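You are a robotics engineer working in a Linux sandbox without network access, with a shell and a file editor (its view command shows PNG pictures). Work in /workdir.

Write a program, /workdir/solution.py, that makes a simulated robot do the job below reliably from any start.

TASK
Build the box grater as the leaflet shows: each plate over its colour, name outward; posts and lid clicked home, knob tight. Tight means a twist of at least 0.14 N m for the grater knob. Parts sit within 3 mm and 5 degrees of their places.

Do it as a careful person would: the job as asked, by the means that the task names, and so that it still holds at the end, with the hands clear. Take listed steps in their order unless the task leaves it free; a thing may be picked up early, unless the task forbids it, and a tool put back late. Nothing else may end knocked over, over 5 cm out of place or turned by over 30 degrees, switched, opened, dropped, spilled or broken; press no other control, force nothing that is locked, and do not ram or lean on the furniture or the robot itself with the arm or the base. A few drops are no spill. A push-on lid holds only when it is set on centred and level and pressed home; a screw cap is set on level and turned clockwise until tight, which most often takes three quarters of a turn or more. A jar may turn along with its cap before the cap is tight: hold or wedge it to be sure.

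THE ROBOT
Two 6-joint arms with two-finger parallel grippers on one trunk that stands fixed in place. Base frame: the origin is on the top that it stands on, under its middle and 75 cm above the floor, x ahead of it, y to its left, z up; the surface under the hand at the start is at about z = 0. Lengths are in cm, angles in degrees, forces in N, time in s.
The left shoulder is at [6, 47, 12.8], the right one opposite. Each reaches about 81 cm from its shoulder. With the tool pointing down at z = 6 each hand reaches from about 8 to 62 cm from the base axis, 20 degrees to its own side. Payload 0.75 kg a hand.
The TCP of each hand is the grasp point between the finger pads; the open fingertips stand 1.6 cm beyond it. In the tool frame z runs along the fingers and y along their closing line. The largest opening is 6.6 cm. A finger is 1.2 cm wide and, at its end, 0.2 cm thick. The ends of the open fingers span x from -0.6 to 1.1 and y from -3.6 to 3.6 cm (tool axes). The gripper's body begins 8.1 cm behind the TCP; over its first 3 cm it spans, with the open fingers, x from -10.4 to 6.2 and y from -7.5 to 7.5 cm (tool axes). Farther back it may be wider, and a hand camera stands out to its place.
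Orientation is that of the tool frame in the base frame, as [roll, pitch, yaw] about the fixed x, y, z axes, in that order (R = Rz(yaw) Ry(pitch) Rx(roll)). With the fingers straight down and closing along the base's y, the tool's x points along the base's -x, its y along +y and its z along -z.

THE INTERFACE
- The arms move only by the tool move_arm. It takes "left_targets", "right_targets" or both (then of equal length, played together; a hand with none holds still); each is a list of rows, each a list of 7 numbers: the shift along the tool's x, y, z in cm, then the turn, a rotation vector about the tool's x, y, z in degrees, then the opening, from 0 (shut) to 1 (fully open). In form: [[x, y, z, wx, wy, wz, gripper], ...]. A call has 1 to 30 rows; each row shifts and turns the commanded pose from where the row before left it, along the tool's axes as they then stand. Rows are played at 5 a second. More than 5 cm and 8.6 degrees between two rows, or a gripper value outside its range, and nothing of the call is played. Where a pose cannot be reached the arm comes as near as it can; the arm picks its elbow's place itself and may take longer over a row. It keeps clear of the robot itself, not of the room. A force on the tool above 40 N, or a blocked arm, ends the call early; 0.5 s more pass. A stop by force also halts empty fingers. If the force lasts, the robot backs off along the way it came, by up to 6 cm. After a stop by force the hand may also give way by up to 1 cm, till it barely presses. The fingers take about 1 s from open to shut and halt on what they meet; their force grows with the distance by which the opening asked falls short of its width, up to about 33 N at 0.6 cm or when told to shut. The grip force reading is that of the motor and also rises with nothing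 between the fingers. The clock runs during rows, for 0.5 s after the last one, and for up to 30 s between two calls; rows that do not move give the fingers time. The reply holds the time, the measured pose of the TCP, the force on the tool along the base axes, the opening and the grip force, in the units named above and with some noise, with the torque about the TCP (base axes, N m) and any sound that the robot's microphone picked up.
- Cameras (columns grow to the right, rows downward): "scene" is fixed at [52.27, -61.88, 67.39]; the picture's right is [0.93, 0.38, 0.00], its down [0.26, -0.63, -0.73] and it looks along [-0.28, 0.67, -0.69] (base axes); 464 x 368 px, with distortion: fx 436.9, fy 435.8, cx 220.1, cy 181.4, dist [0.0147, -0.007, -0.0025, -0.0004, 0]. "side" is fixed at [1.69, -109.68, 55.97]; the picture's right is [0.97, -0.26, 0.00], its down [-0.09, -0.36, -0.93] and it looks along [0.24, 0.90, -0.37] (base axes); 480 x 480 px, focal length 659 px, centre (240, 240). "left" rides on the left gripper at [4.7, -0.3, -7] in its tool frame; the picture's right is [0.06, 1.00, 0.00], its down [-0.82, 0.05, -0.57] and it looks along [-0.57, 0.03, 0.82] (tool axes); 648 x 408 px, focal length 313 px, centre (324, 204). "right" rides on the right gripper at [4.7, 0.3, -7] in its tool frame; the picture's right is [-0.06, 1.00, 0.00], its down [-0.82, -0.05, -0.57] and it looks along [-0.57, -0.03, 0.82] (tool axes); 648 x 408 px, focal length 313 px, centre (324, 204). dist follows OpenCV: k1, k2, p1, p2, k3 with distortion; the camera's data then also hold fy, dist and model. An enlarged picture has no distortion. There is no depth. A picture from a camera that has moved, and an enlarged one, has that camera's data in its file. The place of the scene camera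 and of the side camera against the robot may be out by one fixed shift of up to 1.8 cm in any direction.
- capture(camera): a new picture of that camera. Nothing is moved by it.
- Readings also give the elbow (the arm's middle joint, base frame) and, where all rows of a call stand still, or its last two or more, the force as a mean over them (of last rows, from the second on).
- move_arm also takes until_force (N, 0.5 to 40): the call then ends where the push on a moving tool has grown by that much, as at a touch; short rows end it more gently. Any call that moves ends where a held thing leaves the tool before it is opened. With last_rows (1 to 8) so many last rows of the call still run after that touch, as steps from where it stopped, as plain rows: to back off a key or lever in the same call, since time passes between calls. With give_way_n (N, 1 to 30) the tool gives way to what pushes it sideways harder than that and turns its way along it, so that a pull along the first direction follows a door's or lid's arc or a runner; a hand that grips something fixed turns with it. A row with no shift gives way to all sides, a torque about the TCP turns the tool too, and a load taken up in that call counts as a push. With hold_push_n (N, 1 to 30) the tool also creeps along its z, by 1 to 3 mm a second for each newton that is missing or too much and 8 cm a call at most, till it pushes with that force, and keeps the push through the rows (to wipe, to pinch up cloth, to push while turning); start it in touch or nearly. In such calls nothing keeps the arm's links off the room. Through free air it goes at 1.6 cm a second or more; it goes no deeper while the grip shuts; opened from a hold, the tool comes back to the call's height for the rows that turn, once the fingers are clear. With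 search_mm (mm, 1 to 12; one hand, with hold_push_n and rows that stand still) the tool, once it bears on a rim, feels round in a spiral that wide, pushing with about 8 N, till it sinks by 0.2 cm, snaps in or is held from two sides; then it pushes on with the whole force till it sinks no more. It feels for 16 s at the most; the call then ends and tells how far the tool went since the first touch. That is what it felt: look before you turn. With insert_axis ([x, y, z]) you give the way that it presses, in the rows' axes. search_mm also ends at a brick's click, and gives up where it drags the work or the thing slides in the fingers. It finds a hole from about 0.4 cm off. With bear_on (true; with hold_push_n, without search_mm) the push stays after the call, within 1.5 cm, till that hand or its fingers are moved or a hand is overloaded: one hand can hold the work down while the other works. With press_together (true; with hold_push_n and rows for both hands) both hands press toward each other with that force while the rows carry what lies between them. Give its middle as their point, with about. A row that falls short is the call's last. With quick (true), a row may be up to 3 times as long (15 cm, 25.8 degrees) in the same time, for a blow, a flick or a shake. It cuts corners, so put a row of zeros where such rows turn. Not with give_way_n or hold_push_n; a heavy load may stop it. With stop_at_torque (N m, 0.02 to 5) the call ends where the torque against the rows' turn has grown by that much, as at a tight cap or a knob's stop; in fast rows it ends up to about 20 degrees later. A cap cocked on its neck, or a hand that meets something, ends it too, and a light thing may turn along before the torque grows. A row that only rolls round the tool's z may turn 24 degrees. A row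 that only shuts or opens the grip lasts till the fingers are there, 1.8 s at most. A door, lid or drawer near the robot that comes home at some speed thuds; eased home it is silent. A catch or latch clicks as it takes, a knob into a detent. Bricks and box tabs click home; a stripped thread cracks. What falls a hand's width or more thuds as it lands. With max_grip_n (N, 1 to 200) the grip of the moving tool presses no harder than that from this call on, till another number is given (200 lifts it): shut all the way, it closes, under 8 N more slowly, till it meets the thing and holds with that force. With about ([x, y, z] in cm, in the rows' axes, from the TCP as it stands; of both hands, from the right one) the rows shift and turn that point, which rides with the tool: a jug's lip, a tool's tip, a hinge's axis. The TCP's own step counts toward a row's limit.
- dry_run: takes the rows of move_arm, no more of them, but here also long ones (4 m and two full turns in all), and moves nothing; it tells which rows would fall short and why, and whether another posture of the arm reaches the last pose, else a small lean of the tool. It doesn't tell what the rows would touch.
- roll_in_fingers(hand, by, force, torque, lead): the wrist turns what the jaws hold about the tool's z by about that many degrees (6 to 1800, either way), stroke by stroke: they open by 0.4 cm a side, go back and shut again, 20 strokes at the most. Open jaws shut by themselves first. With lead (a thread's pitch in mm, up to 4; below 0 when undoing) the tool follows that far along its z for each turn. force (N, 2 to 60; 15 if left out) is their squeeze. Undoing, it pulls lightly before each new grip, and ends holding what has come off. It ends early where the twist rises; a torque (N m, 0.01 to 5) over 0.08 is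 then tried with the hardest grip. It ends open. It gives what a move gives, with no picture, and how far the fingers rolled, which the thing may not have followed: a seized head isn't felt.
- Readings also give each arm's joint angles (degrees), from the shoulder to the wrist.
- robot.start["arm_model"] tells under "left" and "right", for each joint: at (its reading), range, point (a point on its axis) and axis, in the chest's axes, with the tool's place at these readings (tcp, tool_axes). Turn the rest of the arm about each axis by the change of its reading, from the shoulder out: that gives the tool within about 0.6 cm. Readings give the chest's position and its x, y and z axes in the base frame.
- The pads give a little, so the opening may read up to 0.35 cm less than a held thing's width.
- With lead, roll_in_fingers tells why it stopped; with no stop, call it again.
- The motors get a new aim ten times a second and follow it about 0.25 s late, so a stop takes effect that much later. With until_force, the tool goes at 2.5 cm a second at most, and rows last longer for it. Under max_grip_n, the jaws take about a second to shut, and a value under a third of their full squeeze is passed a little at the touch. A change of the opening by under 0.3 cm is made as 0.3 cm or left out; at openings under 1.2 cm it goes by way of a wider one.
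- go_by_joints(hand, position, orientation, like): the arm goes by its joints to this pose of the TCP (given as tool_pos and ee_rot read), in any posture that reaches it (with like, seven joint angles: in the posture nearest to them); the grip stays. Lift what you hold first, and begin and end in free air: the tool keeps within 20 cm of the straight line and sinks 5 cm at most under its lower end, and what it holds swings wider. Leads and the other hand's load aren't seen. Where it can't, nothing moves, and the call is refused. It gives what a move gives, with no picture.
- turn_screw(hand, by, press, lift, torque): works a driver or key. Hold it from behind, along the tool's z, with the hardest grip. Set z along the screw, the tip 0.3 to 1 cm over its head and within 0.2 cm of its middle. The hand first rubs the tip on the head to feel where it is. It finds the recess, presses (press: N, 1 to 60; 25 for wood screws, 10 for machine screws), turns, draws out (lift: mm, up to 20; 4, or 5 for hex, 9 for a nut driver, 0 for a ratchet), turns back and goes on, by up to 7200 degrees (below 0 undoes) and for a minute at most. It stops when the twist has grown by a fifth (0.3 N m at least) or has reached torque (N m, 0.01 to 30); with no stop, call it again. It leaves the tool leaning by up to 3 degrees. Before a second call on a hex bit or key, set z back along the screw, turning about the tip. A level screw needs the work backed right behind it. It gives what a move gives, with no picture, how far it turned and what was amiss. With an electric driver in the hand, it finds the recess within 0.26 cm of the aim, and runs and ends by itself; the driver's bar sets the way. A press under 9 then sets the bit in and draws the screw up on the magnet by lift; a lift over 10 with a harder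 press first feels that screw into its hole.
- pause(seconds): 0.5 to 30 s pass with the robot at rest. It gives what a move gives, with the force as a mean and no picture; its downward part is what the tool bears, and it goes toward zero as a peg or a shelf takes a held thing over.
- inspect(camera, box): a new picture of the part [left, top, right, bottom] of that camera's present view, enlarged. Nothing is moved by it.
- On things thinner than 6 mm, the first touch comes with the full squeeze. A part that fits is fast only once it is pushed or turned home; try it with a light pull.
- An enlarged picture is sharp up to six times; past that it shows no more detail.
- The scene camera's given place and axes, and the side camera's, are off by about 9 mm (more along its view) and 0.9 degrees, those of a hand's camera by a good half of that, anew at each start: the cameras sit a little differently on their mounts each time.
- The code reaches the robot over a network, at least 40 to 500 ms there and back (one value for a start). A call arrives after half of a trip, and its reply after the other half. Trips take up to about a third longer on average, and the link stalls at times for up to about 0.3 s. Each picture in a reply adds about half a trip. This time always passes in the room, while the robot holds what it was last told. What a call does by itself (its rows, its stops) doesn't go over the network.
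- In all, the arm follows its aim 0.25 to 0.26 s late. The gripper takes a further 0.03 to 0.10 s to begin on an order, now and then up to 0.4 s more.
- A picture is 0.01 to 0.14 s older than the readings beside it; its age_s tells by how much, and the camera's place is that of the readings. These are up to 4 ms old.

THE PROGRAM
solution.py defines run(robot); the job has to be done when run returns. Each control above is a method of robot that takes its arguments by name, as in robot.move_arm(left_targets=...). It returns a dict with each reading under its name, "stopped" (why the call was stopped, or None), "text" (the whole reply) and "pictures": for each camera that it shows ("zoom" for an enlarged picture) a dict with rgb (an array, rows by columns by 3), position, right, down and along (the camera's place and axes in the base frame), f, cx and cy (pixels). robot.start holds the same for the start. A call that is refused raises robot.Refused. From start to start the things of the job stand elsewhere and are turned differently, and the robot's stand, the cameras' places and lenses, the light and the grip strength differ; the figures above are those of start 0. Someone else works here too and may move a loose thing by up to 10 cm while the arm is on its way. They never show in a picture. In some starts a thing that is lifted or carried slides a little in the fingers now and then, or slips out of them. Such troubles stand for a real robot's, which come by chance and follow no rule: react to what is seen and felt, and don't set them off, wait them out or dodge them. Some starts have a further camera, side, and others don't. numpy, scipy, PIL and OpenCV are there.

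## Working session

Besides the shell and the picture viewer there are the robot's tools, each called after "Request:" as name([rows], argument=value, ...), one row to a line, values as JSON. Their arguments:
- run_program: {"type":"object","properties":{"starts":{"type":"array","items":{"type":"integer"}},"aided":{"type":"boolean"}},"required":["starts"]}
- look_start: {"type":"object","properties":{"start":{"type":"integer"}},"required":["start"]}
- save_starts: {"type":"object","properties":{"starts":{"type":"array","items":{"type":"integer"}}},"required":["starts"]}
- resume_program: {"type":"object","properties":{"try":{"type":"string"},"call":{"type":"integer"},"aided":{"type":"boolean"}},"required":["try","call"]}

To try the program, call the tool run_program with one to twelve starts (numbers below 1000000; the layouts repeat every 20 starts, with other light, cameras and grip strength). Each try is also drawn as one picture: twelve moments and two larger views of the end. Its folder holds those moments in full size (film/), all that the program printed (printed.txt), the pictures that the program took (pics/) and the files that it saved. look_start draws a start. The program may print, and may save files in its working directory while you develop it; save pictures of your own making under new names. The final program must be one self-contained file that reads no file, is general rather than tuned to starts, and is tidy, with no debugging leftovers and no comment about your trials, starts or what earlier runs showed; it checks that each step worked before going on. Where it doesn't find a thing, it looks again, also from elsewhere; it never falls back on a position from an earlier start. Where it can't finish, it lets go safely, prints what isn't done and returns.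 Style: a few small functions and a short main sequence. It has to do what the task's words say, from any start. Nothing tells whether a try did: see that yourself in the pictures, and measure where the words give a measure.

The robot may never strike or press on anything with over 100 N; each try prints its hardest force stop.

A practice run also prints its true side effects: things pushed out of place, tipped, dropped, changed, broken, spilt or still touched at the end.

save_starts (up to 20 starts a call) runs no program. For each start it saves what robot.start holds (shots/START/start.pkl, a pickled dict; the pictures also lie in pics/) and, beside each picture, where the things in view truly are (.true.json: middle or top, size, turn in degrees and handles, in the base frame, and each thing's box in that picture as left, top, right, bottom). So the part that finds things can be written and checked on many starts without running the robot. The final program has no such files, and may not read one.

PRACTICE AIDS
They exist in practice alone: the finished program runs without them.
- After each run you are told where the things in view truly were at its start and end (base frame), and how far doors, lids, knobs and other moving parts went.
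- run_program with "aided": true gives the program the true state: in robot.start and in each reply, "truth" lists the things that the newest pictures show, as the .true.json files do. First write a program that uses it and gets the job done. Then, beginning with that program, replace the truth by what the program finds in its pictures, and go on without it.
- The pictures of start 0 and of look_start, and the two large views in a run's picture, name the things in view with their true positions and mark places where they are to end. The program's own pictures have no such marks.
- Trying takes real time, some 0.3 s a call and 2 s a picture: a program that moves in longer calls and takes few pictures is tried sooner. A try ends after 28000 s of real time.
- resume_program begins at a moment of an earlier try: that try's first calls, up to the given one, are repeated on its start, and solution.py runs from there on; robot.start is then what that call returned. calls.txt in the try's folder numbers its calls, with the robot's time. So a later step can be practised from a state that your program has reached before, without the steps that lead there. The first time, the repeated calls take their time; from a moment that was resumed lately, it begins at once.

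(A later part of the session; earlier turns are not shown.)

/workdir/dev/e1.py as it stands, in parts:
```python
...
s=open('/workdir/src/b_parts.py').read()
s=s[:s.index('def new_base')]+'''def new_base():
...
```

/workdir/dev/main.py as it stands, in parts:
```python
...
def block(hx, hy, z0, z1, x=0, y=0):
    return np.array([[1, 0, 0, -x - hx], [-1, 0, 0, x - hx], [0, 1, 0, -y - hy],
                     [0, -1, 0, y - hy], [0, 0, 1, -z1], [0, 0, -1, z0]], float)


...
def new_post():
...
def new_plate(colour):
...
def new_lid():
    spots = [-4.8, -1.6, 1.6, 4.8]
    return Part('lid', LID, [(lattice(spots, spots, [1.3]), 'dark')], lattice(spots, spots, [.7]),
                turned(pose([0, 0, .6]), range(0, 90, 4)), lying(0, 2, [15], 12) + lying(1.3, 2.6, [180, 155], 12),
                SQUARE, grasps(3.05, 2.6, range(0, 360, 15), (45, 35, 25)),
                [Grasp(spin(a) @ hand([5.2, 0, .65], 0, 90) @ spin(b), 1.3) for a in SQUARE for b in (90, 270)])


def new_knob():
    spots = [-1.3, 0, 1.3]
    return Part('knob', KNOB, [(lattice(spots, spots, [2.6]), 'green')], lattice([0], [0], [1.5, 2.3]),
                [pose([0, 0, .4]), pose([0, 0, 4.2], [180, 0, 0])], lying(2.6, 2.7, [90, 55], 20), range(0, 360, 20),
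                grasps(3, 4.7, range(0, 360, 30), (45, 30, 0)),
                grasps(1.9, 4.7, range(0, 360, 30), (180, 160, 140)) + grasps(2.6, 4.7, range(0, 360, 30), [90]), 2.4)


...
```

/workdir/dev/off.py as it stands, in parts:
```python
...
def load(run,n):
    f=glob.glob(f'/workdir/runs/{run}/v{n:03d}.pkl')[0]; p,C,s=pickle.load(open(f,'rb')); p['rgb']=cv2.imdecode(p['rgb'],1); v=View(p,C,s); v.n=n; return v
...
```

Request:
run_program(starts=[0,1,3,5,6,7,9,10,11,12,13,15], aided=true)

```text
start 0: the program ran to its end; ended at 335 s after 170 calls; force stops 0; side effects: none; picture: runs/060_start0/film.png
truly, at the start (base frame, cm): grater base middle [31.0, -12.0, 1.5], turned -90.0 degrees; coarse grating plate middle [37.2, -29.6, 7.3], turned -90.0 degrees; medium grating plate middle [25.2, -29.6, 7.3], turned -90.0 degrees; fine grating plate middle [43.2, -29.6, 7.3], turned -90.0 degrees; zest grating plate middle [31.2, -29.6, 7.3], turned -90.0 degrees; grooved post middle [43.6, 16.3, 8.8], turned -89.0 degrees; grooved post middle [43.7, 11.3, 8.8], turned -89.0 degrees; grooved post middle [43.8, 6.3, 8.8], turned -89.0 degrees; grooved post middle [43.9, 1.3, 8.8], turned -89.0 degrees; grater lid middle [31.6, 9.8, 3.0], turned -3.0 degrees; grater knob middle [35.6, 26.7, 1.9], turned 64.0 degrees; grater frame board middle [35.2, 8.6, 1.4], turned -89.0 degrees; grater plate board middle [34.5, -33.6, 1.4], turned -90.0 degrees; grater leaflet middle [61.0, -13.1, 13.3], turned -91.0 degrees
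truly, at the end (base frame, cm): grater base middle [31.0, -12.0, 1.5], turned -90.0 degrees; coarse grating plate middle [37.2, -12.1, 3.2], turned -88.0 degrees; medium grating plate middle [25.2, -29.6, 7.3], turned -90.0 degrees; fine grating plate middle [35.0, -12.2, 3.9], turned 69.0 degrees; zest grating plate middle [31.2, -29.6, 7.3], turned -90.0 degrees; grooved post middle [40.4, 3.0, 1.7], turned -171.0 degrees; grooved post middle [43.7, 11.3, 8.8], turned -89.0 degrees; grooved post middle [43.6, 27.5, 0.9], turned 50.0 degrees; grooved post middle [43.9, 1.3, 8.8], turned -89.0 degrees; grater lid middle [31.5, 9.8, 3.0], turned -4.0 degrees; grater knob middle [67.7, 20.8, 1.9], turned -119.0 degrees; grater plate board middle [34.5, -33.6, 1.4], turned -90.0 degrees; grater frame board middle [35.2, 8.6, 1.4], turned -89.0 degrees; grater leaflet middle [61.0, -13.1, 13.3], turned -91.0 degrees; checked towel middle [64.1, 35.4, 1.9], its own corners [[60.2, 45.6, 0.1], [54.8, 36.1, 0.1], [71.9, 30.2, 0.9], [72.3, 33.2, 0.1]], 22% lying open
The grater is built.
[170 335s] END real 609 cpu 41

start 1: the program ran to its end; ended at 287 s after 137 calls; force stops 0; side effects: none; picture: runs/060_start1/film.png
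truly, at the start (base frame, cm): grater base middle [31.0, -12.0, 1.5], turned -90.0 degrees; coarse grating plate middle [38.5, -30.5, 7.3], turned -92.0 degrees; medium grating plate middle [26.5, -30.0, 7.3], turned -92.0 degrees; fine grating plate middle [44.5, -30.8, 7.3], turned -92.0 degrees; zest grating plate middle [32.5, -30.3, 7.3], turned -92.0 degrees; grooved post middle [43.0, 17.1, 8.8], turned -90.0 degrees; grooved post middle [43.0, 12.1, 8.8], turned -90.0 degrees; grooved post middle [43.0, 7.1, 8.8], turned -90.0 degrees; grooved post middle [43.0, 2.1, 8.8], turned -90.0 degrees; grater lid middle [31.3, 15.0, 3.0], turned -171.0 degrees; grater knob middle [43.7, 29.5, 1.9], turned -2.0 degrees; grater frame board middle [34.5, 9.6, 1.4], turned -90.0 degrees; grater plate board middle [35.6, -34.4, 1.4], turned -92.0 degrees; grater leaflet middle [61.6, -14.1, 13.3], turned -89.0 degrees; checked towel middle [64.1, 35.4, 1.9], its own corners [[60.2, 45.6, 0.1], [54.9, 36.1, 0.1], [71.9, 30.1, 1.0], [72.2, 33.5, 0.1]], 22% lying open
truly, at the end (base frame, cm): grater base middle [31.0, -12.0, 1.5], turned -90.0 degrees; coarse grating plate middle [38.5, -30.5, 7.3], turned -92.0 degrees; medium grating plate middle [26.5, -30.0, 7.3], turned -92.0 degrees; fine grating plate middle [44.5, -30.8, 7.3], turned -92.0 degrees; zest grating plate middle [33.2, -30.3, 7.3], turned -92.0 degrees; grooved post middle [43.0, 14.9, 9.7], turned -90.0 degrees; grooved post middle [43.0, 11.5, 8.8], turned -90.0 degrees; grooved post middle [43.0, 7.1, 8.8], turned -90.0 degrees; grooved post middle [43.0, 2.1, 8.8], turned -88.0 degrees; grater lid middle [31.3, 15.0, 3.0], turned -171.0 degrees; grater knob middle [36.6, 30.7, 1.9], turned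 89.0 degrees; grater plate board middle [35.6, -34.4, 1.4], turned -92.0 degrees; grater frame board middle [34.5, 9.6, 1.4], turned -90.0 degrees; grater leaflet middle [61.6, -14.1, 13.3], turned -89.0 degrees; checked towel middle [64.1, 35.4, 1.9], its own corners [[60.2, 45.6, 0.1], [54.9, 36.1, 0.1], [71.9, 30.1, 1.0], [72.2, 33.5, 0.1]], 22% lying open
The grater is built.
[137 287s] END real 488 cpu 40

start 3: the program ran to its end; ended at 438 s after 218 calls; force stops 0; side effects: gr post0 was dropped, not set down; gr lid was dropped, not set down; gr post2 was dropped, not set down; picture: runs/060_start3/film.png
truly, at the start (base frame, cm): grater base middle [31.0, -7.0, 1.5], turned -90.0 degrees; coarse grating plate middle [39.7, -25.8, 7.3], turned -90.0 degrees; medium grating plate middle [27.7, -25.8, 7.3], turned -90.0 degrees; fine grating plate middle [45.7, -25.9, 7.3], turned -90.0 degrees; zest grating plate middle [33.7, -25.8, 7.3], turned -90.0 degrees; grooved post middle [43.0, 22.1, 8.8], turned -90.0 degrees; grooved post middle [43.0, 17.1, 8.8], turned -90.0 degrees; grooved post middle [43.0, 12.1, 8.8], turned -90.0 degrees; grooved post middle [43.0, 7.1, 8.8], turned -90.0 degrees; grater lid middle [29.5, 10.6, 3.0], turned -90.0 degrees; grater knob middle [42.9, 33.5, 1.9], turned 43.0 degrees; grater frame board middle [34.5, 14.6, 1.4], turned -90.0 degrees; grater plate board middle [36.9, -29.8, 1.4], turned -90.0 degrees; grater leaflet middle [61.6, -9.2, 13.3], turned -89.0 degrees
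truly, at the end (base frame, cm): grater base middle [31.0, -7.0, 1.5], turned -90.0 degrees; coarse grating plate middle [39.7, -25.8, 7.3], turned -90.0 degrees; medium grating plate middle [27.8, -25.7, 7.3], turned -90.0 degrees; fine grating plate middle [41.5, -7.0, 1.9], turned 173.0 degrees; zest grating plate middle [33.7, -25.8, 7.3], turned -90.0 degrees; grooved post middle [29.3, 20.5, 1.7], turned 173.0 degrees; grooved post middle [43.0, 17.1, 8.8], turned -90.0 degrees; grooved post middle [21.2, -2.6, 1.4], turned -90.0 degrees; grooved post middle [43.0, 7.1, 8.8], turned -90.0 degrees; grater lid middle [32.6, -7.3, 5.3], turned -94.0 degrees; grater knob middle [53.2, 35.6, 1.9], turned 140.0 degrees; grater plate board middle [36.9, -29.8, 1.4], turned -90.0 degrees; grater frame board middle [34.5, 14.6, 1.4], turned -90.0 degrees; grater leaflet middle [61.6, -9.2, 13.3], turned -89.0 degrees; checked towel middle [64.1, 40.4, 1.9], its own corners [[60.2, 50.6, 0.1], [54.9, 41.1, 0.1], [71.9, 35.1, 1.0], [72.2, 38.5, 0.1]], 22% lying open
The grater is built.
[218 438s] END real 649 cpu 43

start 5: the program ran to its end; ended at 383 s after 210 calls; force stops 0; side effects: none; picture: runs/060_start5/film.png
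truly, at the start (base frame, cm): grater base middle [31.0, -7.0, 1.5], turned -90.0 degrees; coarse grating plate middle [37.2, -24.6, 7.3], turned -90.0 degrees; medium grating plate middle [25.2, -24.6, 7.3], turned -90.0 degrees; fine grating plate middle [43.2, -24.6, 7.3], turned -90.0 degrees; zest grating plate middle [31.2, -24.6, 7.3], turned -90.0 degrees; grooved post middle [41.8, 21.6, 8.8], turned -88.0 degrees; grooved post middle [41.9, 16.6, 8.8], turned -88.0 degrees; grooved post middle [42.1, 11.6, 8.8], turned -88.0 degrees; grooved post middle [42.2, 6.6, 8.8], turned -88.0 degrees; grater lid middle [28.3, 19.4, 3.0], turned 126.0 degrees; grater knob middle [43.6, 34.0, 1.9], turned 34.0 degrees; grater frame board middle [33.5, 13.9, 1.4], turned -88.0 degrees; grater plate board middle [34.5, -28.6, 1.4], turned -90.0 degrees; grater leaflet middle [61.5, -1.4, 13.3], turned -90.0 degrees
truly, at the end (base frame, cm): grater base middle [31.0, -7.0, 1.5], turned -90.0 degrees; coarse grating plate middle [37.2, -24.6, 7.3], turned -90.0 degrees; medium grating plate middle [25.0, -24.5, 7.3], turned -90.0 degrees; fine grating plate middle [44.5, -12.1, 0.8], turned 27.0 degrees; zest grating plate middle [31.2, -24.6, 7.3], turned -90.0 degrees; grooved post middle [33.1, 31.3, 0.9], turned 89.0 degrees; grooved post middle [41.9, 16.6, 8.8], turned -88.0 degrees; grooved post middle [42.1, 11.6, 8.8], turned -88.0 degrees; grooved post middle [37.2, 9.0, 1.7], turned 170.0 degrees; grater lid middle [27.5, 21.9, 3.0], turned 128.0 degrees; grater knob middle [43.7, 34.0, 1.9], turned 36.0 degrees; grater plate board middle [34.5, -28.6, 1.4], turned -90.0 degrees; grater frame board middle [33.5, 13.9, 1.4], turned -88.0 degrees; checked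 towel middle [64.1, 40.4, 1.9], its own corners [[60.2, 50.6, 0.1], [54.8, 41.1, 0.1], [71.9, 35.1, 1.0], [72.2, 38.5, 0.1]], 22% lying open
The grater is built.
[210 383s] END real 599 cpu 42

start 6: the program ran to its end; ended at 376 s after 203 calls; force stops 0; side effects: none; picture: runs/060_start6/film.png
truly, at the start (base frame, cm): grater base middle [33.4, -6.2, 1.5], turned -89.0 degrees; coarse grating plate middle [37.2, -24.6, 7.3], turned -90.0 degrees; medium grating plate middle [25.2, -24.6, 7.3], turned -90.0 degrees; fine grating plate middle [43.2, -24.6, 7.3], turned -90.0 degrees; zest grating plate middle [31.2, -24.6, 7.3], turned -90.0 degrees; grooved post middle [43.5, 22.5, 8.8], turned -90.0 degrees; grooved post middle [43.6, 17.5, 8.8], turned -90.0 degrees; grooved post middle [43.6, 12.5, 8.8], turned -90.0 degrees; grooved post middle [43.6, 7.5, 8.8], turned -90.0 degrees; grater lid middle [30.1, 10.9, 3.0], turned -90.0 degrees; grater knob middle [37.6, 26.3, 2.7], turned -7.0 degrees; grater plate board middle [34.5, -28.6, 1.4], turned -90.0 degrees; grater frame board middle [35.1, 14.9, 1.4], turned -90.0 degrees; grater leaflet middle [63.1, -3.8, 13.3], turned -90.0 degrees
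truly, at the end (base frame, cm): grater base middle [33.4, -6.2, 1.5], turned -89.0 degrees; coarse grating plate middle [35.0, -21.2, 4.6], turned 0.0 degrees; medium grating plate middle [23.0, -9.5, 3.9], turned -164.0 degrees; fine grating plate middle [43.2, -24.6, 7.3], turned -90.0 degrees; zest grating plate middle [31.0, -24.6, 7.3], turned -90.0 degrees; grooved post middle [40.6, 19.7, 3.5], turned 0.0 degrees; grooved post middle [44.2, 17.5, 8.8], turned -90.0 degrees; grooved post middle [37.4, 24.4, 1.7], turned 121.0 degrees; grooved post middle [43.6, 7.5, 8.8], turned -90.0 degrees; grater lid middle [33.7, 2.4, 4.6], turned -89.0 degrees; grater knob middle [39.3, 29.8, 2.1], turned -145.0 degrees; grater plate board middle [34.5, -28.6, 1.4], turned -90.0 degrees; grater frame board middle [35.1, 14.9, 1.4], turned -90.0 degrees; checked towel middle [64.1, 40.4, 1.9], its own corners [[60.2, 50.6, 0.1], [54.8, 41.1, 0.1], [71.9, 35.1, 1.0], [72.2, 38.5, 0.1]], 22% lying open
The grater is built.
[203 376s] END real 606 cpu 45

start 7: the program ran to its end; ended at 267 s after 132 calls; force stops 0; side effects: none; picture: runs/060_start7/film.png
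truly, at the start (base frame, cm): grater base middle [31.0, -7.0, 1.5], turned -90.0 degrees; coarse grating plate middle [37.3, -25.6, 7.3], turned -89.0 degrees; medium grating plate middle [25.3, -25.8, 7.3], turned -89.0 degrees; fine grating plate middle [43.3, -25.4, 7.3], turned -89.0 degrees; zest grating plate middle [31.3, -25.7, 7.3], turned -89.0 degrees; grooved post middle [43.0, 22.1, 8.8], turned -90.0 degrees; grooved post middle [43.0, 17.1, 8.8], turned -90.0 degrees; grooved post middle [43.0, 12.1, 8.8], turned -90.0 degrees; grooved post middle [43.0, 7.1, 8.8], turned -90.0 degrees; grater lid middle [29.5, 10.6, 3.0], turned -90.0 degrees; grater knob middle [26.5, 30.7, 1.9], turned -87.0 degrees; grater plate board middle [34.7, -29.6, 1.4], turned -89.0 degrees; grater frame board middle [34.5, 14.6, 1.4], turned -90.0 degrees; grater leaflet middle [62.2, -16.9, 13.3], turned -87.0 degrees
truly, at the end (base frame, cm): grater base middle [31.0, -7.0, 1.5], turned -90.0 degrees; coarse grating plate middle [38.1, -25.5, 7.3], turned -89.0 degrees; medium grating plate middle [23.4, -43.8, 0.9], turned -167.0 degrees; fine grating plate middle [43.3, -25.4, 7.3], turned -89.0 degrees; zest grating plate middle [31.3, -25.7, 7.3], turned -89.0 degrees; grooved post middle [55.0, 23.3, 1.3], turned -90.0 degrees; grooved post middle [40.2, 27.7, 1.4], turned -90.0 degrees; grooved post middle [43.0, 12.1, 8.8], turned -90.0 degrees; grooved post middle [43.0, 7.1, 8.8], turned -90.0 degrees; grater lid middle [29.5, 10.6, 3.0], turned -90.0 degrees; grater knob middle [26.5, 30.7, 1.9], turned -87.0 degrees; grater plate board middle [34.7, -29.6, 1.4], turned -89.0 degrees; grater frame board middle [34.5, 14.6, 1.4], turned -90.0 degrees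; grater leaflet middle [62.2, -16.9, 13.3], turned -87.0 degrees; checked towel middle [64.1, 40.4, 1.9], its own corners [[60.2, 50.6, 0.1], [54.9, 41.1, 0.1], [71.9, 35.1, 1.0], [72.2, 38.5, 0.1]], 22% lying open
The grater is built.
[132 267s] END real 497 cpu 40

start 9: the program ran to its end; ended at 268 s after 135 calls; force stops 0; side effects: none; picture: runs/060_start9/film.png
truly, at the start (base frame, cm): grater base middle [26.0, -12.0, 1.5], turned -90.0 degrees; coarse grating plate middle [32.2, -29.6, 7.3], turned -90.0 degrees; medium grating plate middle [20.2, -29.6, 7.3], turned -90.0 degrees; fine grating plate middle [38.2, -29.6, 7.3], turned -90.0 degrees; zest grating plate middle [26.2, -29.6, 7.3], turned -90.0 degrees; grooved post middle [36.6, 16.4, 8.8], turned -94.0 degrees; grooved post middle [36.3, 11.5, 8.8], turned -94.0 degrees; grooved post middle [36.0, 6.5, 8.8], turned -94.0 degrees; grooved post middle [35.6, 1.5, 8.8], turned -94.0 degrees; grater lid middle [16.4, 17.5, 2.8], turned -108.0 degrees; grater knob middle [27.8, 15.5, 2.7], turned -9.0 degrees; grater plate board middle [29.5, -33.6, 1.4], turned -90.0 degrees; grater frame board middle [27.6, 9.5, 1.4], turned -94.0 degrees; grater leaflet middle [56.6, -22.3, 13.3], turned -93.0 degrees
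truly, at the end (base frame, cm): grater base middle [26.0, -12.0, 1.5], turned -90.0 degrees; coarse grating plate middle [32.0, -29.6, 7.3], turned -90.0 degrees; medium grating plate middle [20.2, -29.6, 7.3], turned -90.0 degrees; fine grating plate middle [49.4, -25.8, 5.8], turned -92.0 degrees; zest grating plate middle [26.2, -29.6, 7.3], turned -90.0 degrees; grooved post middle [39.6, 27.4, 0.9], turned -26.0 degrees; grooved post middle [36.3, 11.4, 8.8], turned -94.0 degrees; grooved post middle [36.0, 6.5, 8.8], turned -94.0 degrees; grooved post middle [35.6, 1.5, 8.8], turned -94.0 degrees; grater lid middle [21.5, 7.1, 3.0], turned -75.0 degrees; grater knob middle [25.0, 21.1, 2.7], turned 76.0 degrees; grater plate board middle [29.5, -33.6, 1.4], turned -90.0 degrees; grater leaflet middle [56.7, -22.2, 13.3], turned -93.0 degrees; grater frame board middle [27.6, 9.5, 1.4], turned -94.0 degrees; checked towel middle [59.1, 35.4, 1.9], its own corners [[55.2, 45.6, 0.1], [49.9, 36.1, 0.1], [66.9, 30.1, 1.0], [67.2, 33.5, 0.1]], 22% lying open
The grater is built.
[135 268s] END real 511 cpu 38

start 10: the program ran to its end; ended at 253 s after 135 calls; force stops 1, the hardest at 49 N; side effects: none; picture: runs/060_start10/film.png
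truly, at the start (base frame, cm): grater base middle [26.0, -12.0, 1.5], turned -90.0 degrees; coarse grating plate middle [32.5, -30.5, 7.3], turned -87.0 degrees; medium grating plate middle [20.5, -31.1, 7.3], turned -87.0 degrees; fine grating plate middle [38.5, -30.2, 7.3], turned -87.0 degrees; zest grating plate middle [26.5, -30.8, 7.3], turned -87.0 degrees; grooved post middle [36.6, 17.5, 8.8], turned -87.0 degrees; grooved post middle [36.9, 12.5, 8.8], turned -87.0 degrees; grooved post middle [37.2, 7.5, 8.8], turned -87.0 degrees; grooved post middle [37.5, 2.5, 8.8], turned -87.0 degrees; grater lid middle [16.8, 21.2, 2.7], turned -33.0 degrees; grater knob middle [28.6, 16.9, 2.7], turned 44.0 degrees; grater frame board middle [28.6, 9.5, 1.4], turned -87.0 degrees; grater leaflet middle [56.2, -10.6, 13.3], turned -92.0 degrees; grater plate board middle [30.0, -34.6, 1.4], turned -87.0 degrees; checked towel middle [59.1, 35.4, 1.9], its own corners [[55.2, 45.6, 0.1], [49.9, 36.1, 0.1], [66.9, 30.1, 1.0], [67.2, 33.5, 0.1]], 22% lying open
truly, at the end (base frame, cm): grater base middle [26.0, -12.0, 1.5], turned -90.0 degrees; coarse grating plate middle [32.3, -30.5, 7.3], turned -87.0 degrees; medium grating plate middle [20.5, -31.1, 7.3], turned -87.0 degrees; fine grating plate middle [39.7, -36.3, 2.8], turned -55.0 degrees; zest grating plate middle [26.5, -30.8, 7.3], turned -87.0 degrees; grooved post middle [47.4, 26.2, 0.9], turned -124.0 degrees; grooved post middle [37.5, 12.5, 8.8], turned -87.0 degrees; grooved post middle [37.2, 7.5, 8.8], turned -87.0 degrees; grooved post middle [37.5, 2.5, 8.8], turned -87.0 degrees; grater lid middle [25.4, 7.1, 3.0], turned 21.0 degrees; grater knob middle [28.6, 17.0, 2.7], turned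 45.0 degrees; grater plate board middle [30.0, -34.6, 1.4], turned -87.0 degrees; grater frame board middle [28.6, 9.5, 1.4], turned -87.0 degrees; grater leaflet middle [56.2, -10.6, 13.3], turned -92.0 degrees; checked towel middle [59.1, 35.4, 1.9], its own corners [[55.2, 45.6, 0.1], [49.9, 36.1, 0.1], [66.9, 30.1, 1.0], [67.2, 33.5, 0.1]], 22% lying open
The grater is built.
[135 253s] END real 478 cpu 39

start 11: the program ran to its end; ended at 440 s after 220 calls; force stops 0; side effects: gr post0 was dropped, not set down; gr post1 was dropped, not set down; gr lid was dropped, not set down; picture: runs/060_start11/film.png
truly, at the start (base frame, cm): grater base middle [31.0, -12.0, 1.5], turned -90.0 degrees; coarse grating plate middle [38.7, -30.4, 7.3], turned -93.0 degrees; medium grating plate middle [26.7, -29.8, 7.3], turned -93.0 degrees; fine grating plate middle [44.7, -30.7, 7.3], turned -93.0 degrees; zest grating plate middle [32.7, -30.1, 7.3], turned -93.0 degrees; grooved post middle [44.5, 16.5, 8.8], turned -89.0 degrees; grooved post middle [44.6, 11.5, 8.8], turned -89.0 degrees; grooved post middle [44.7, 6.5, 8.8], turned -89.0 degrees; grooved post middle [44.8, 1.5, 8.8], turned -89.0 degrees; grater lid middle [23.8, 12.8, 3.0], turned 66.0 degrees; grater knob middle [37.5, 15.7, 2.7], turned 137.0 degrees; grater frame board middle [36.1, 8.8, 1.4], turned -89.0 degrees; grater plate board middle [35.8, -34.2, 1.4], turned -93.0 degrees; grater leaflet middle [61.8, -14.1, 13.3], turned -93.0 degrees
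truly, at the end (base frame, cm): grater base middle [31.0, -12.0, 1.5], turned -90.0 degrees; coarse grating plate middle [37.2, -35.7, 2.9], turned -37.0 degrees; medium grating plate middle [26.7, -29.8, 7.3], turned -93.0 degrees; fine grating plate middle [45.2, -12.5, 0.9], turned 56.0 degrees; zest grating plate middle [32.5, -30.1, 7.3], turned -93.0 degrees; grooved post middle [48.5, 23.3, 0.9], turned 102.0 degrees; grooved post middle [35.7, 7.3, 1.7], turned -176.0 degrees; grooved post middle [44.7, 6.5, 8.8], turned -89.0 degrees; grooved post middle [44.8, 1.5, 8.8], turned -89.0 degrees; grater lid middle [31.9, -9.9, 5.2], turned 87.0 degrees; grater knob middle [38.2, 15.7, 2.7], turned 135.0 degrees; grater plate board middle [35.8, -34.2, 1.4], turned -93.0 degrees; grater frame board middle [36.1, 8.8, 1.4], turned -89.0 degrees; grater leaflet middle [61.9, -14.1, 13.3], turned -93.0 degrees; checked towel middle [64.1, 35.4, 1.9], its own corners [[60.2, 45.6, 0.1], [54.8, 36.1, 0.1], [71.9, 30.1, 1.0], [72.2, 33.5, 0.1]], 22% lying open
The grater is built.
[220 440s] END real 693 cpu 41

start 12: the program ran to its end; ended at 296 s after 141 calls; force stops 0; side effects: none; picture: runs/060_start12/film.png
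truly, at the start (base frame, cm): grater base middle [33.3, -6.3, 1.5], turned -89.0 degrees; coarse grating plate middle [37.6, -25.6, 7.3], turned -89.0 degrees; medium grating plate middle [25.6, -25.8, 7.3], turned -89.0 degrees; fine grating plate middle [43.6, -25.5, 7.3], turned -89.0 degrees; zest grating plate middle [31.6, -25.7, 7.3], turned -89.0 degrees; grooved post middle [43.0, 22.1, 8.8], turned -90.0 degrees; grooved post middle [43.0, 17.1, 8.8], turned -90.0 degrees; grooved post middle [43.0, 12.1, 8.8], turned -90.0 degrees; grooved post middle [43.0, 7.1, 8.8], turned -90.0 degrees; grater lid middle [32.6, 11.7, 3.0], turned 170.0 degrees; grater knob middle [31.1, 25.8, 2.7], turned -151.0 degrees; grater frame board middle [34.5, 14.6, 1.4], turned -90.0 degrees; grater plate board middle [35.0, -29.6, 1.4], turned -89.0 degrees; grater leaflet middle [60.3, -1.5, 13.3], turned -92.0 degrees
truly, at the end (base frame, cm): grater base middle [33.3, -6.3, 1.5], turned -89.0 degrees; coarse grating plate middle [32.4, -15.3, 3.3], turned -146.0 degrees; medium grating plate middle [25.6, -25.8, 7.3], turned -89.0 degrees; fine grating plate middle [43.6, -25.5, 7.3], turned -89.0 degrees; zest grating plate middle [32.9, -25.9, 3.4], turned -28.0 degrees; grooved post middle [42.2, 27.8, 1.5], turned -116.0 degrees; grooved post middle [43.0, 17.1, 8.8], turned -90.0 degrees; grooved post middle [43.0, 12.1, 8.8], turned -90.0 degrees; grooved post middle [19.9, -5.5, 0.9], turned 163.0 degrees; grater lid middle [33.8, 5.6, 4.1], turned 179.0 degrees; grater knob middle [31.1, 25.8, 2.7], turned -151.0 degrees; grater plate board middle [35.0, -29.6, 1.4], turned -89.0 degrees; grater frame board middle [34.5, 14.6, 1.4], turned -90.0 degrees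; checked towel middle [64.1, 40.4, 1.9], its own corners [[60.2, 50.6, 0.1], [54.8, 41.1, 0.1], [71.9, 35.1, 1.0], [72.2, 38.5, 0.1]], 22% lying open
The grater is built.
[141 296s] END real 541 cpu 40

start 13: the program ran to its end; ended at 415 s after 198 calls; force stops 0; side effects: none; picture: runs/060_start13/film.png
truly, at the start (base frame, cm): grater base middle [26.2, -0.8, 1.5], turned -91.0 degrees; coarse grating plate middle [33.6, -20.8, 7.3], turned -91.0 degrees; medium grating plate middle [21.6, -20.6, 7.3], turned -91.0 degrees; fine grating plate middle [39.6, -20.9, 7.3], turned -91.0 degrees; zest grating plate middle [27.6, -20.7, 7.3], turned -91.0 degrees; grooved post middle [38.0, 27.1, 8.8], turned -90.0 degrees; grooved post middle [38.0, 22.1, 8.8], turned -90.0 degrees; grooved post middle [38.0, 17.1, 8.8], turned -90.0 degrees; grooved post middle [38.0, 12.1, 8.8], turned -90.0 degrees; grater lid middle [24.5, 15.6, 3.0], turned -90.0 degrees; grater knob middle [30.6, 38.8, 1.9], turned 17.0 degrees; grater frame board middle [29.5, 19.6, 1.4], turned -90.0 degrees; grater plate board middle [30.8, -24.7, 1.4], turned -91.0 degrees; grater leaflet middle [55.8, 3.0, 13.3], turned -90.0 degrees
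truly, at the end (base frame, cm): grater base middle [26.2, -0.8, 1.5], turned -91.0 degrees; coarse grating plate middle [33.6, -20.8, 7.3], turned -91.0 degrees; medium grating plate middle [14.5, -24.2, 1.9], turned -82.0 degrees; fine grating plate middle [40.7, -3.0, 0.4], turned 14.0 degrees; zest grating plate middle [27.6, -20.7, 7.3], turned -91.0 degrees; grooved post middle [34.7, 26.6, 1.7], turned -2.0 degrees; grooved post middle [38.0, 21.5, 8.8], turned -90.0 degrees; grooved post middle [38.0, 17.1, 8.8], turned -90.0 degrees; grooved post middle [38.0, 12.1, 8.8], turned -90.0 degrees; grater lid middle [26.7, 7.9, 4.6], turned -96.0 degrees; grater knob middle [28.5, 29.1, 2.7], turned -18.0 degrees; grater plate board middle [30.8, -24.7, 1.4], turned -91.0 degrees; grater frame board middle [29.5, 19.6, 1.4], turned -90.0 degrees; checked towel middle [59.1, 45.4, 1.9], its own corners [[55.2, 55.6, 0.1], [49.8, 46.1, 0.1], [66.9, 40.1, 1.0], [67.2, 43.5, 0.1]], 22% lying open; grater leaflet middle [55.8, 3.0, 13.3], turned -90.0 degrees
The grater is built.
[198 415s] END real 596 cpu 42

start 15: the program ran to its end; ended at 310 s after 159 calls; force stops 0; side effects: none; picture: runs/060_start15/film.png
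truly, at the start (base frame, cm): grater base middle [31.0, -7.0, 1.5], turned -90.0 degrees; coarse grating plate middle [38.3, -26.5, 7.3], turned -88.0 degrees; medium grating plate middle [26.3, -26.9, 7.3], turned -88.0 degrees; fine grating plate middle [44.3, -26.2, 7.3], turned -88.0 degrees; zest grating plate middle [32.3, -26.7, 7.3], turned -88.0 degrees; grooved post middle [43.0, 22.1, 8.8], turned -90.0 degrees; grooved post middle [43.0, 17.1, 8.8], turned -90.0 degrees; grooved post middle [43.0, 12.1, 8.8], turned -90.0 degrees; grooved post middle [43.0, 7.1, 8.8], turned -90.0 degrees; grater lid middle [29.5, 10.6, 3.0], turned -90.0 degrees; grater knob middle [28.1, 33.3, 1.9], turned 111.0 degrees; grater frame board middle [34.5, 14.6, 1.4], turned -90.0 degrees; grater plate board middle [35.7, -30.6, 1.4], turned -88.0 degrees; grater leaflet middle [62.0, -4.6, 13.3], turned -87.0 degrees
truly, at the end (base frame, cm): grater base middle [31.0, -7.0, 1.5], turned -90.0 degrees; coarse grating plate middle [39.1, -26.4, 7.3], turned -88.0 degrees; medium grating plate middle [26.3, -26.9, 7.3], turned -88.0 degrees; fine grating plate middle [44.3, -26.2, 7.3], turned -88.0 degrees; zest grating plate middle [35.9, -27.3, 8.9], turned -99.0 degrees; grooved post middle [46.1, 31.5, 1.4], turned -176.0 degrees; grooved post middle [43.0, 17.1, 8.8], turned -90.0 degrees; grooved post middle [43.0, 12.1, 8.8], turned -90.0 degrees; grooved post middle [49.2, 7.8, 6.3], turned -85.0 degrees; grater lid middle [29.1, 11.8, 3.0], turned -90.0 degrees; grater knob middle [33.9, 49.0, 1.9], turned -151.0 degrees; grater plate board middle [35.7, -30.6, 1.4], turned -88.0 degrees; grater frame board middle [34.5, 14.6, 1.4], turned -90.0 degrees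; checked towel middle [64.1, 40.4, 1.9], its own corners [[60.2, 50.6, 0.1], [54.9, 41.1, 0.1], [71.9, 35.1, 1.0], [72.2, 38.5, 0.1]], 22% lying open; grater leaflet middle [62.0, -4.6, 13.3], turned -87.0 degrees
The grater is built.
[159 310s] END real 522 cpu 41
```

```bash
cd /workdir/dev; cat > t23.py <<'E'
from off import *
cases=[]
for f in sorted(glob.glob('/workdir/runs/060_*/cases.pkl')):
    for r in pickle.load(open(f,'rb')): r['run']=f.split('/')[-2]; cases.append(r)
def new(name): return new_plate(name.split()[0]) if 'plate' in name else new_post() if name=='post' else new_lid() if name=='lid' else new_knob()
class FakeCell:
    def __init__(s,r): s.r=r; s.room=[block(200,200,-50,0)]
    def screens(s,but=None): return s.r['screens']
if __name__=='__main__':
    for k,r in enumerate(cases):
        t=r['truth']; c=np.array(t['centre']); print(k,r['run'][9:],r['name'][:6],c,'tilt',t['tilt'],'d %.0f'%norm((c-r['views'][0][0])[:2]),[v[1] for v in r['views']],end=' | ' if k%2==0 else '\n')
E
python3 t23.py; grep -h -E "failed|no drop" ../runs/060_*/log.txt | cut -c1-150 | sed 's/^[^]]*]//' | sort | uniq -c
```

```text
0 0 post [40.3  3.   1.7] tilt 90 d 13 [[25, 26], [28, 29]] | 1 0 red pl [ 37.3 -12.4   3.4] tilt 115 d 9 [[31, 32], [34, 35]]
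2 0 knob [67.7 20.8  1.9] tilt 0 d 32 [[39, 40], [42, 43]] | 3 1 post [43.1 14.9  9.7] tilt 17 d 3 [[25, 26]]
4 1 yellow [ 33.2 -30.3   7.3] tilt 5 d 0 [[29, 30]] | 5 10 lid [25.4  7.1  3. ] tilt 0 d 1 [[28, 29]]
6 11 post [48.5 23.3  0.9] tilt 90 d 9 [[25, 26], [28, 29]] | 7 11 red pl [ 37.2 -35.7   2.9] tilt 100 d 9 [[31, 32], [34, 35]]
8 11 post [35.8  7.4  1.7] tilt 90 d 10 [[37, 38], [40, 41]] | 9 11 blue p [ 45.2 -12.5   0.9] tilt 91 d 13 [[43, 44], [46, 47]]
10 11 lid [31.9 -9.9  5.2] tilt 0 d 1 [[49, 50]] | 11 11 knob [38.2 15.7  2.7] tilt 0 d 1 [[53, 54]]
12 13 post [37.6 27.3  7.7] tilt 36 d 3 [[25, 26]] | 13 13 blue p [40.7 -3.   0.4] tilt 88 d 15 [[29, 30], [32, 33]]
14 13 post [34.7 26.6  1.7] tilt 90 d 6 [[35, 36], [38, 39]] | 15 13 orange [ 14.5 -24.2   1.9] tilt 102 d 9 [[41, 42], [44, 45]]
16 13 lid [26.7  7.9  4.6] tilt 17 d 2 [[47, 48]] | 17 13 knob [28.5 29.1  2.7] tilt 0 d 1 [[51, 52]]
18 15 post [46.1 31.5  1.4] tilt 94 d 10 [[25, 26], [28, 29]] | 19 15 yellow [ 35.9 -27.3   8.9] tilt 35 d 4 [[31, 32]]
20 3 post [29.3 20.5  1.7] tilt 90 d 9 [[25, 26], [28, 29]] | 21 3 blue p [39.8 -6.1  2.4] tilt 90 d 16 [[31, 32], [34, 35]]
22 3 post [21.8 16.1  2.6] tilt 102 d 12 [[37, 38], [40, 41]] | 23 3 orange [ 27.8 -25.7   7.3] tilt 1 d 0 [[43, 44]]
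24 3 lid [32.6 -7.3  5.3] tilt 1 d 1 [[47, 48]] | 25 3 knob [53.2 35.6  1.9] tilt 180 d 9 [[51, 52], [54, 55]]
26 5 post [33.1 31.3  0.9] tilt 90 d 12 [[25, 26], [28, 29]] | 27 5 orange [ 25.  -24.5   7.3] tilt 5 d 1 [[31, 32]]
28 5 post [37.2  9.   1.7] tilt 90 d 7 [[35, 36], [38, 39]] | 29 5 blue p [ 44.5 -12.1   0.8] tilt 92 d 11 [[41, 42], [44, 45]]
30 5 lid [27.5 21.9  3. ] tilt 0 d 0 [[47, 48]] | 31 5 knob [43.7 34.   1.9] tilt 0 d 1 [[51, 52]]
32 6 post [40.6 19.6  3.5] tilt 103 d 5 [[27, 28]] | 33 6 red pl [ 35.  -21.2   4.6] tilt 90 d 7 [[31, 32], [34, 35]]
34 6 post [37.4 24.4  1.7] tilt 90 d 11 [[37, 38], [40, 41]] | 35 6 orange [23.  -9.5  3.9] tilt 90 d 10 [[43, 44], [46, 47]]
36 6 lid [33.7  2.4  4.6] tilt 18 d 1 [[49, 50]] | 37 6 knob [39.3 29.8  2.1] tilt 62 d 3 [[53, 54]]
38 7 post [54.7 23.4  1.3] tilt 93 d 9 [[25, 26], [28, 29]] |      33  no drop
```

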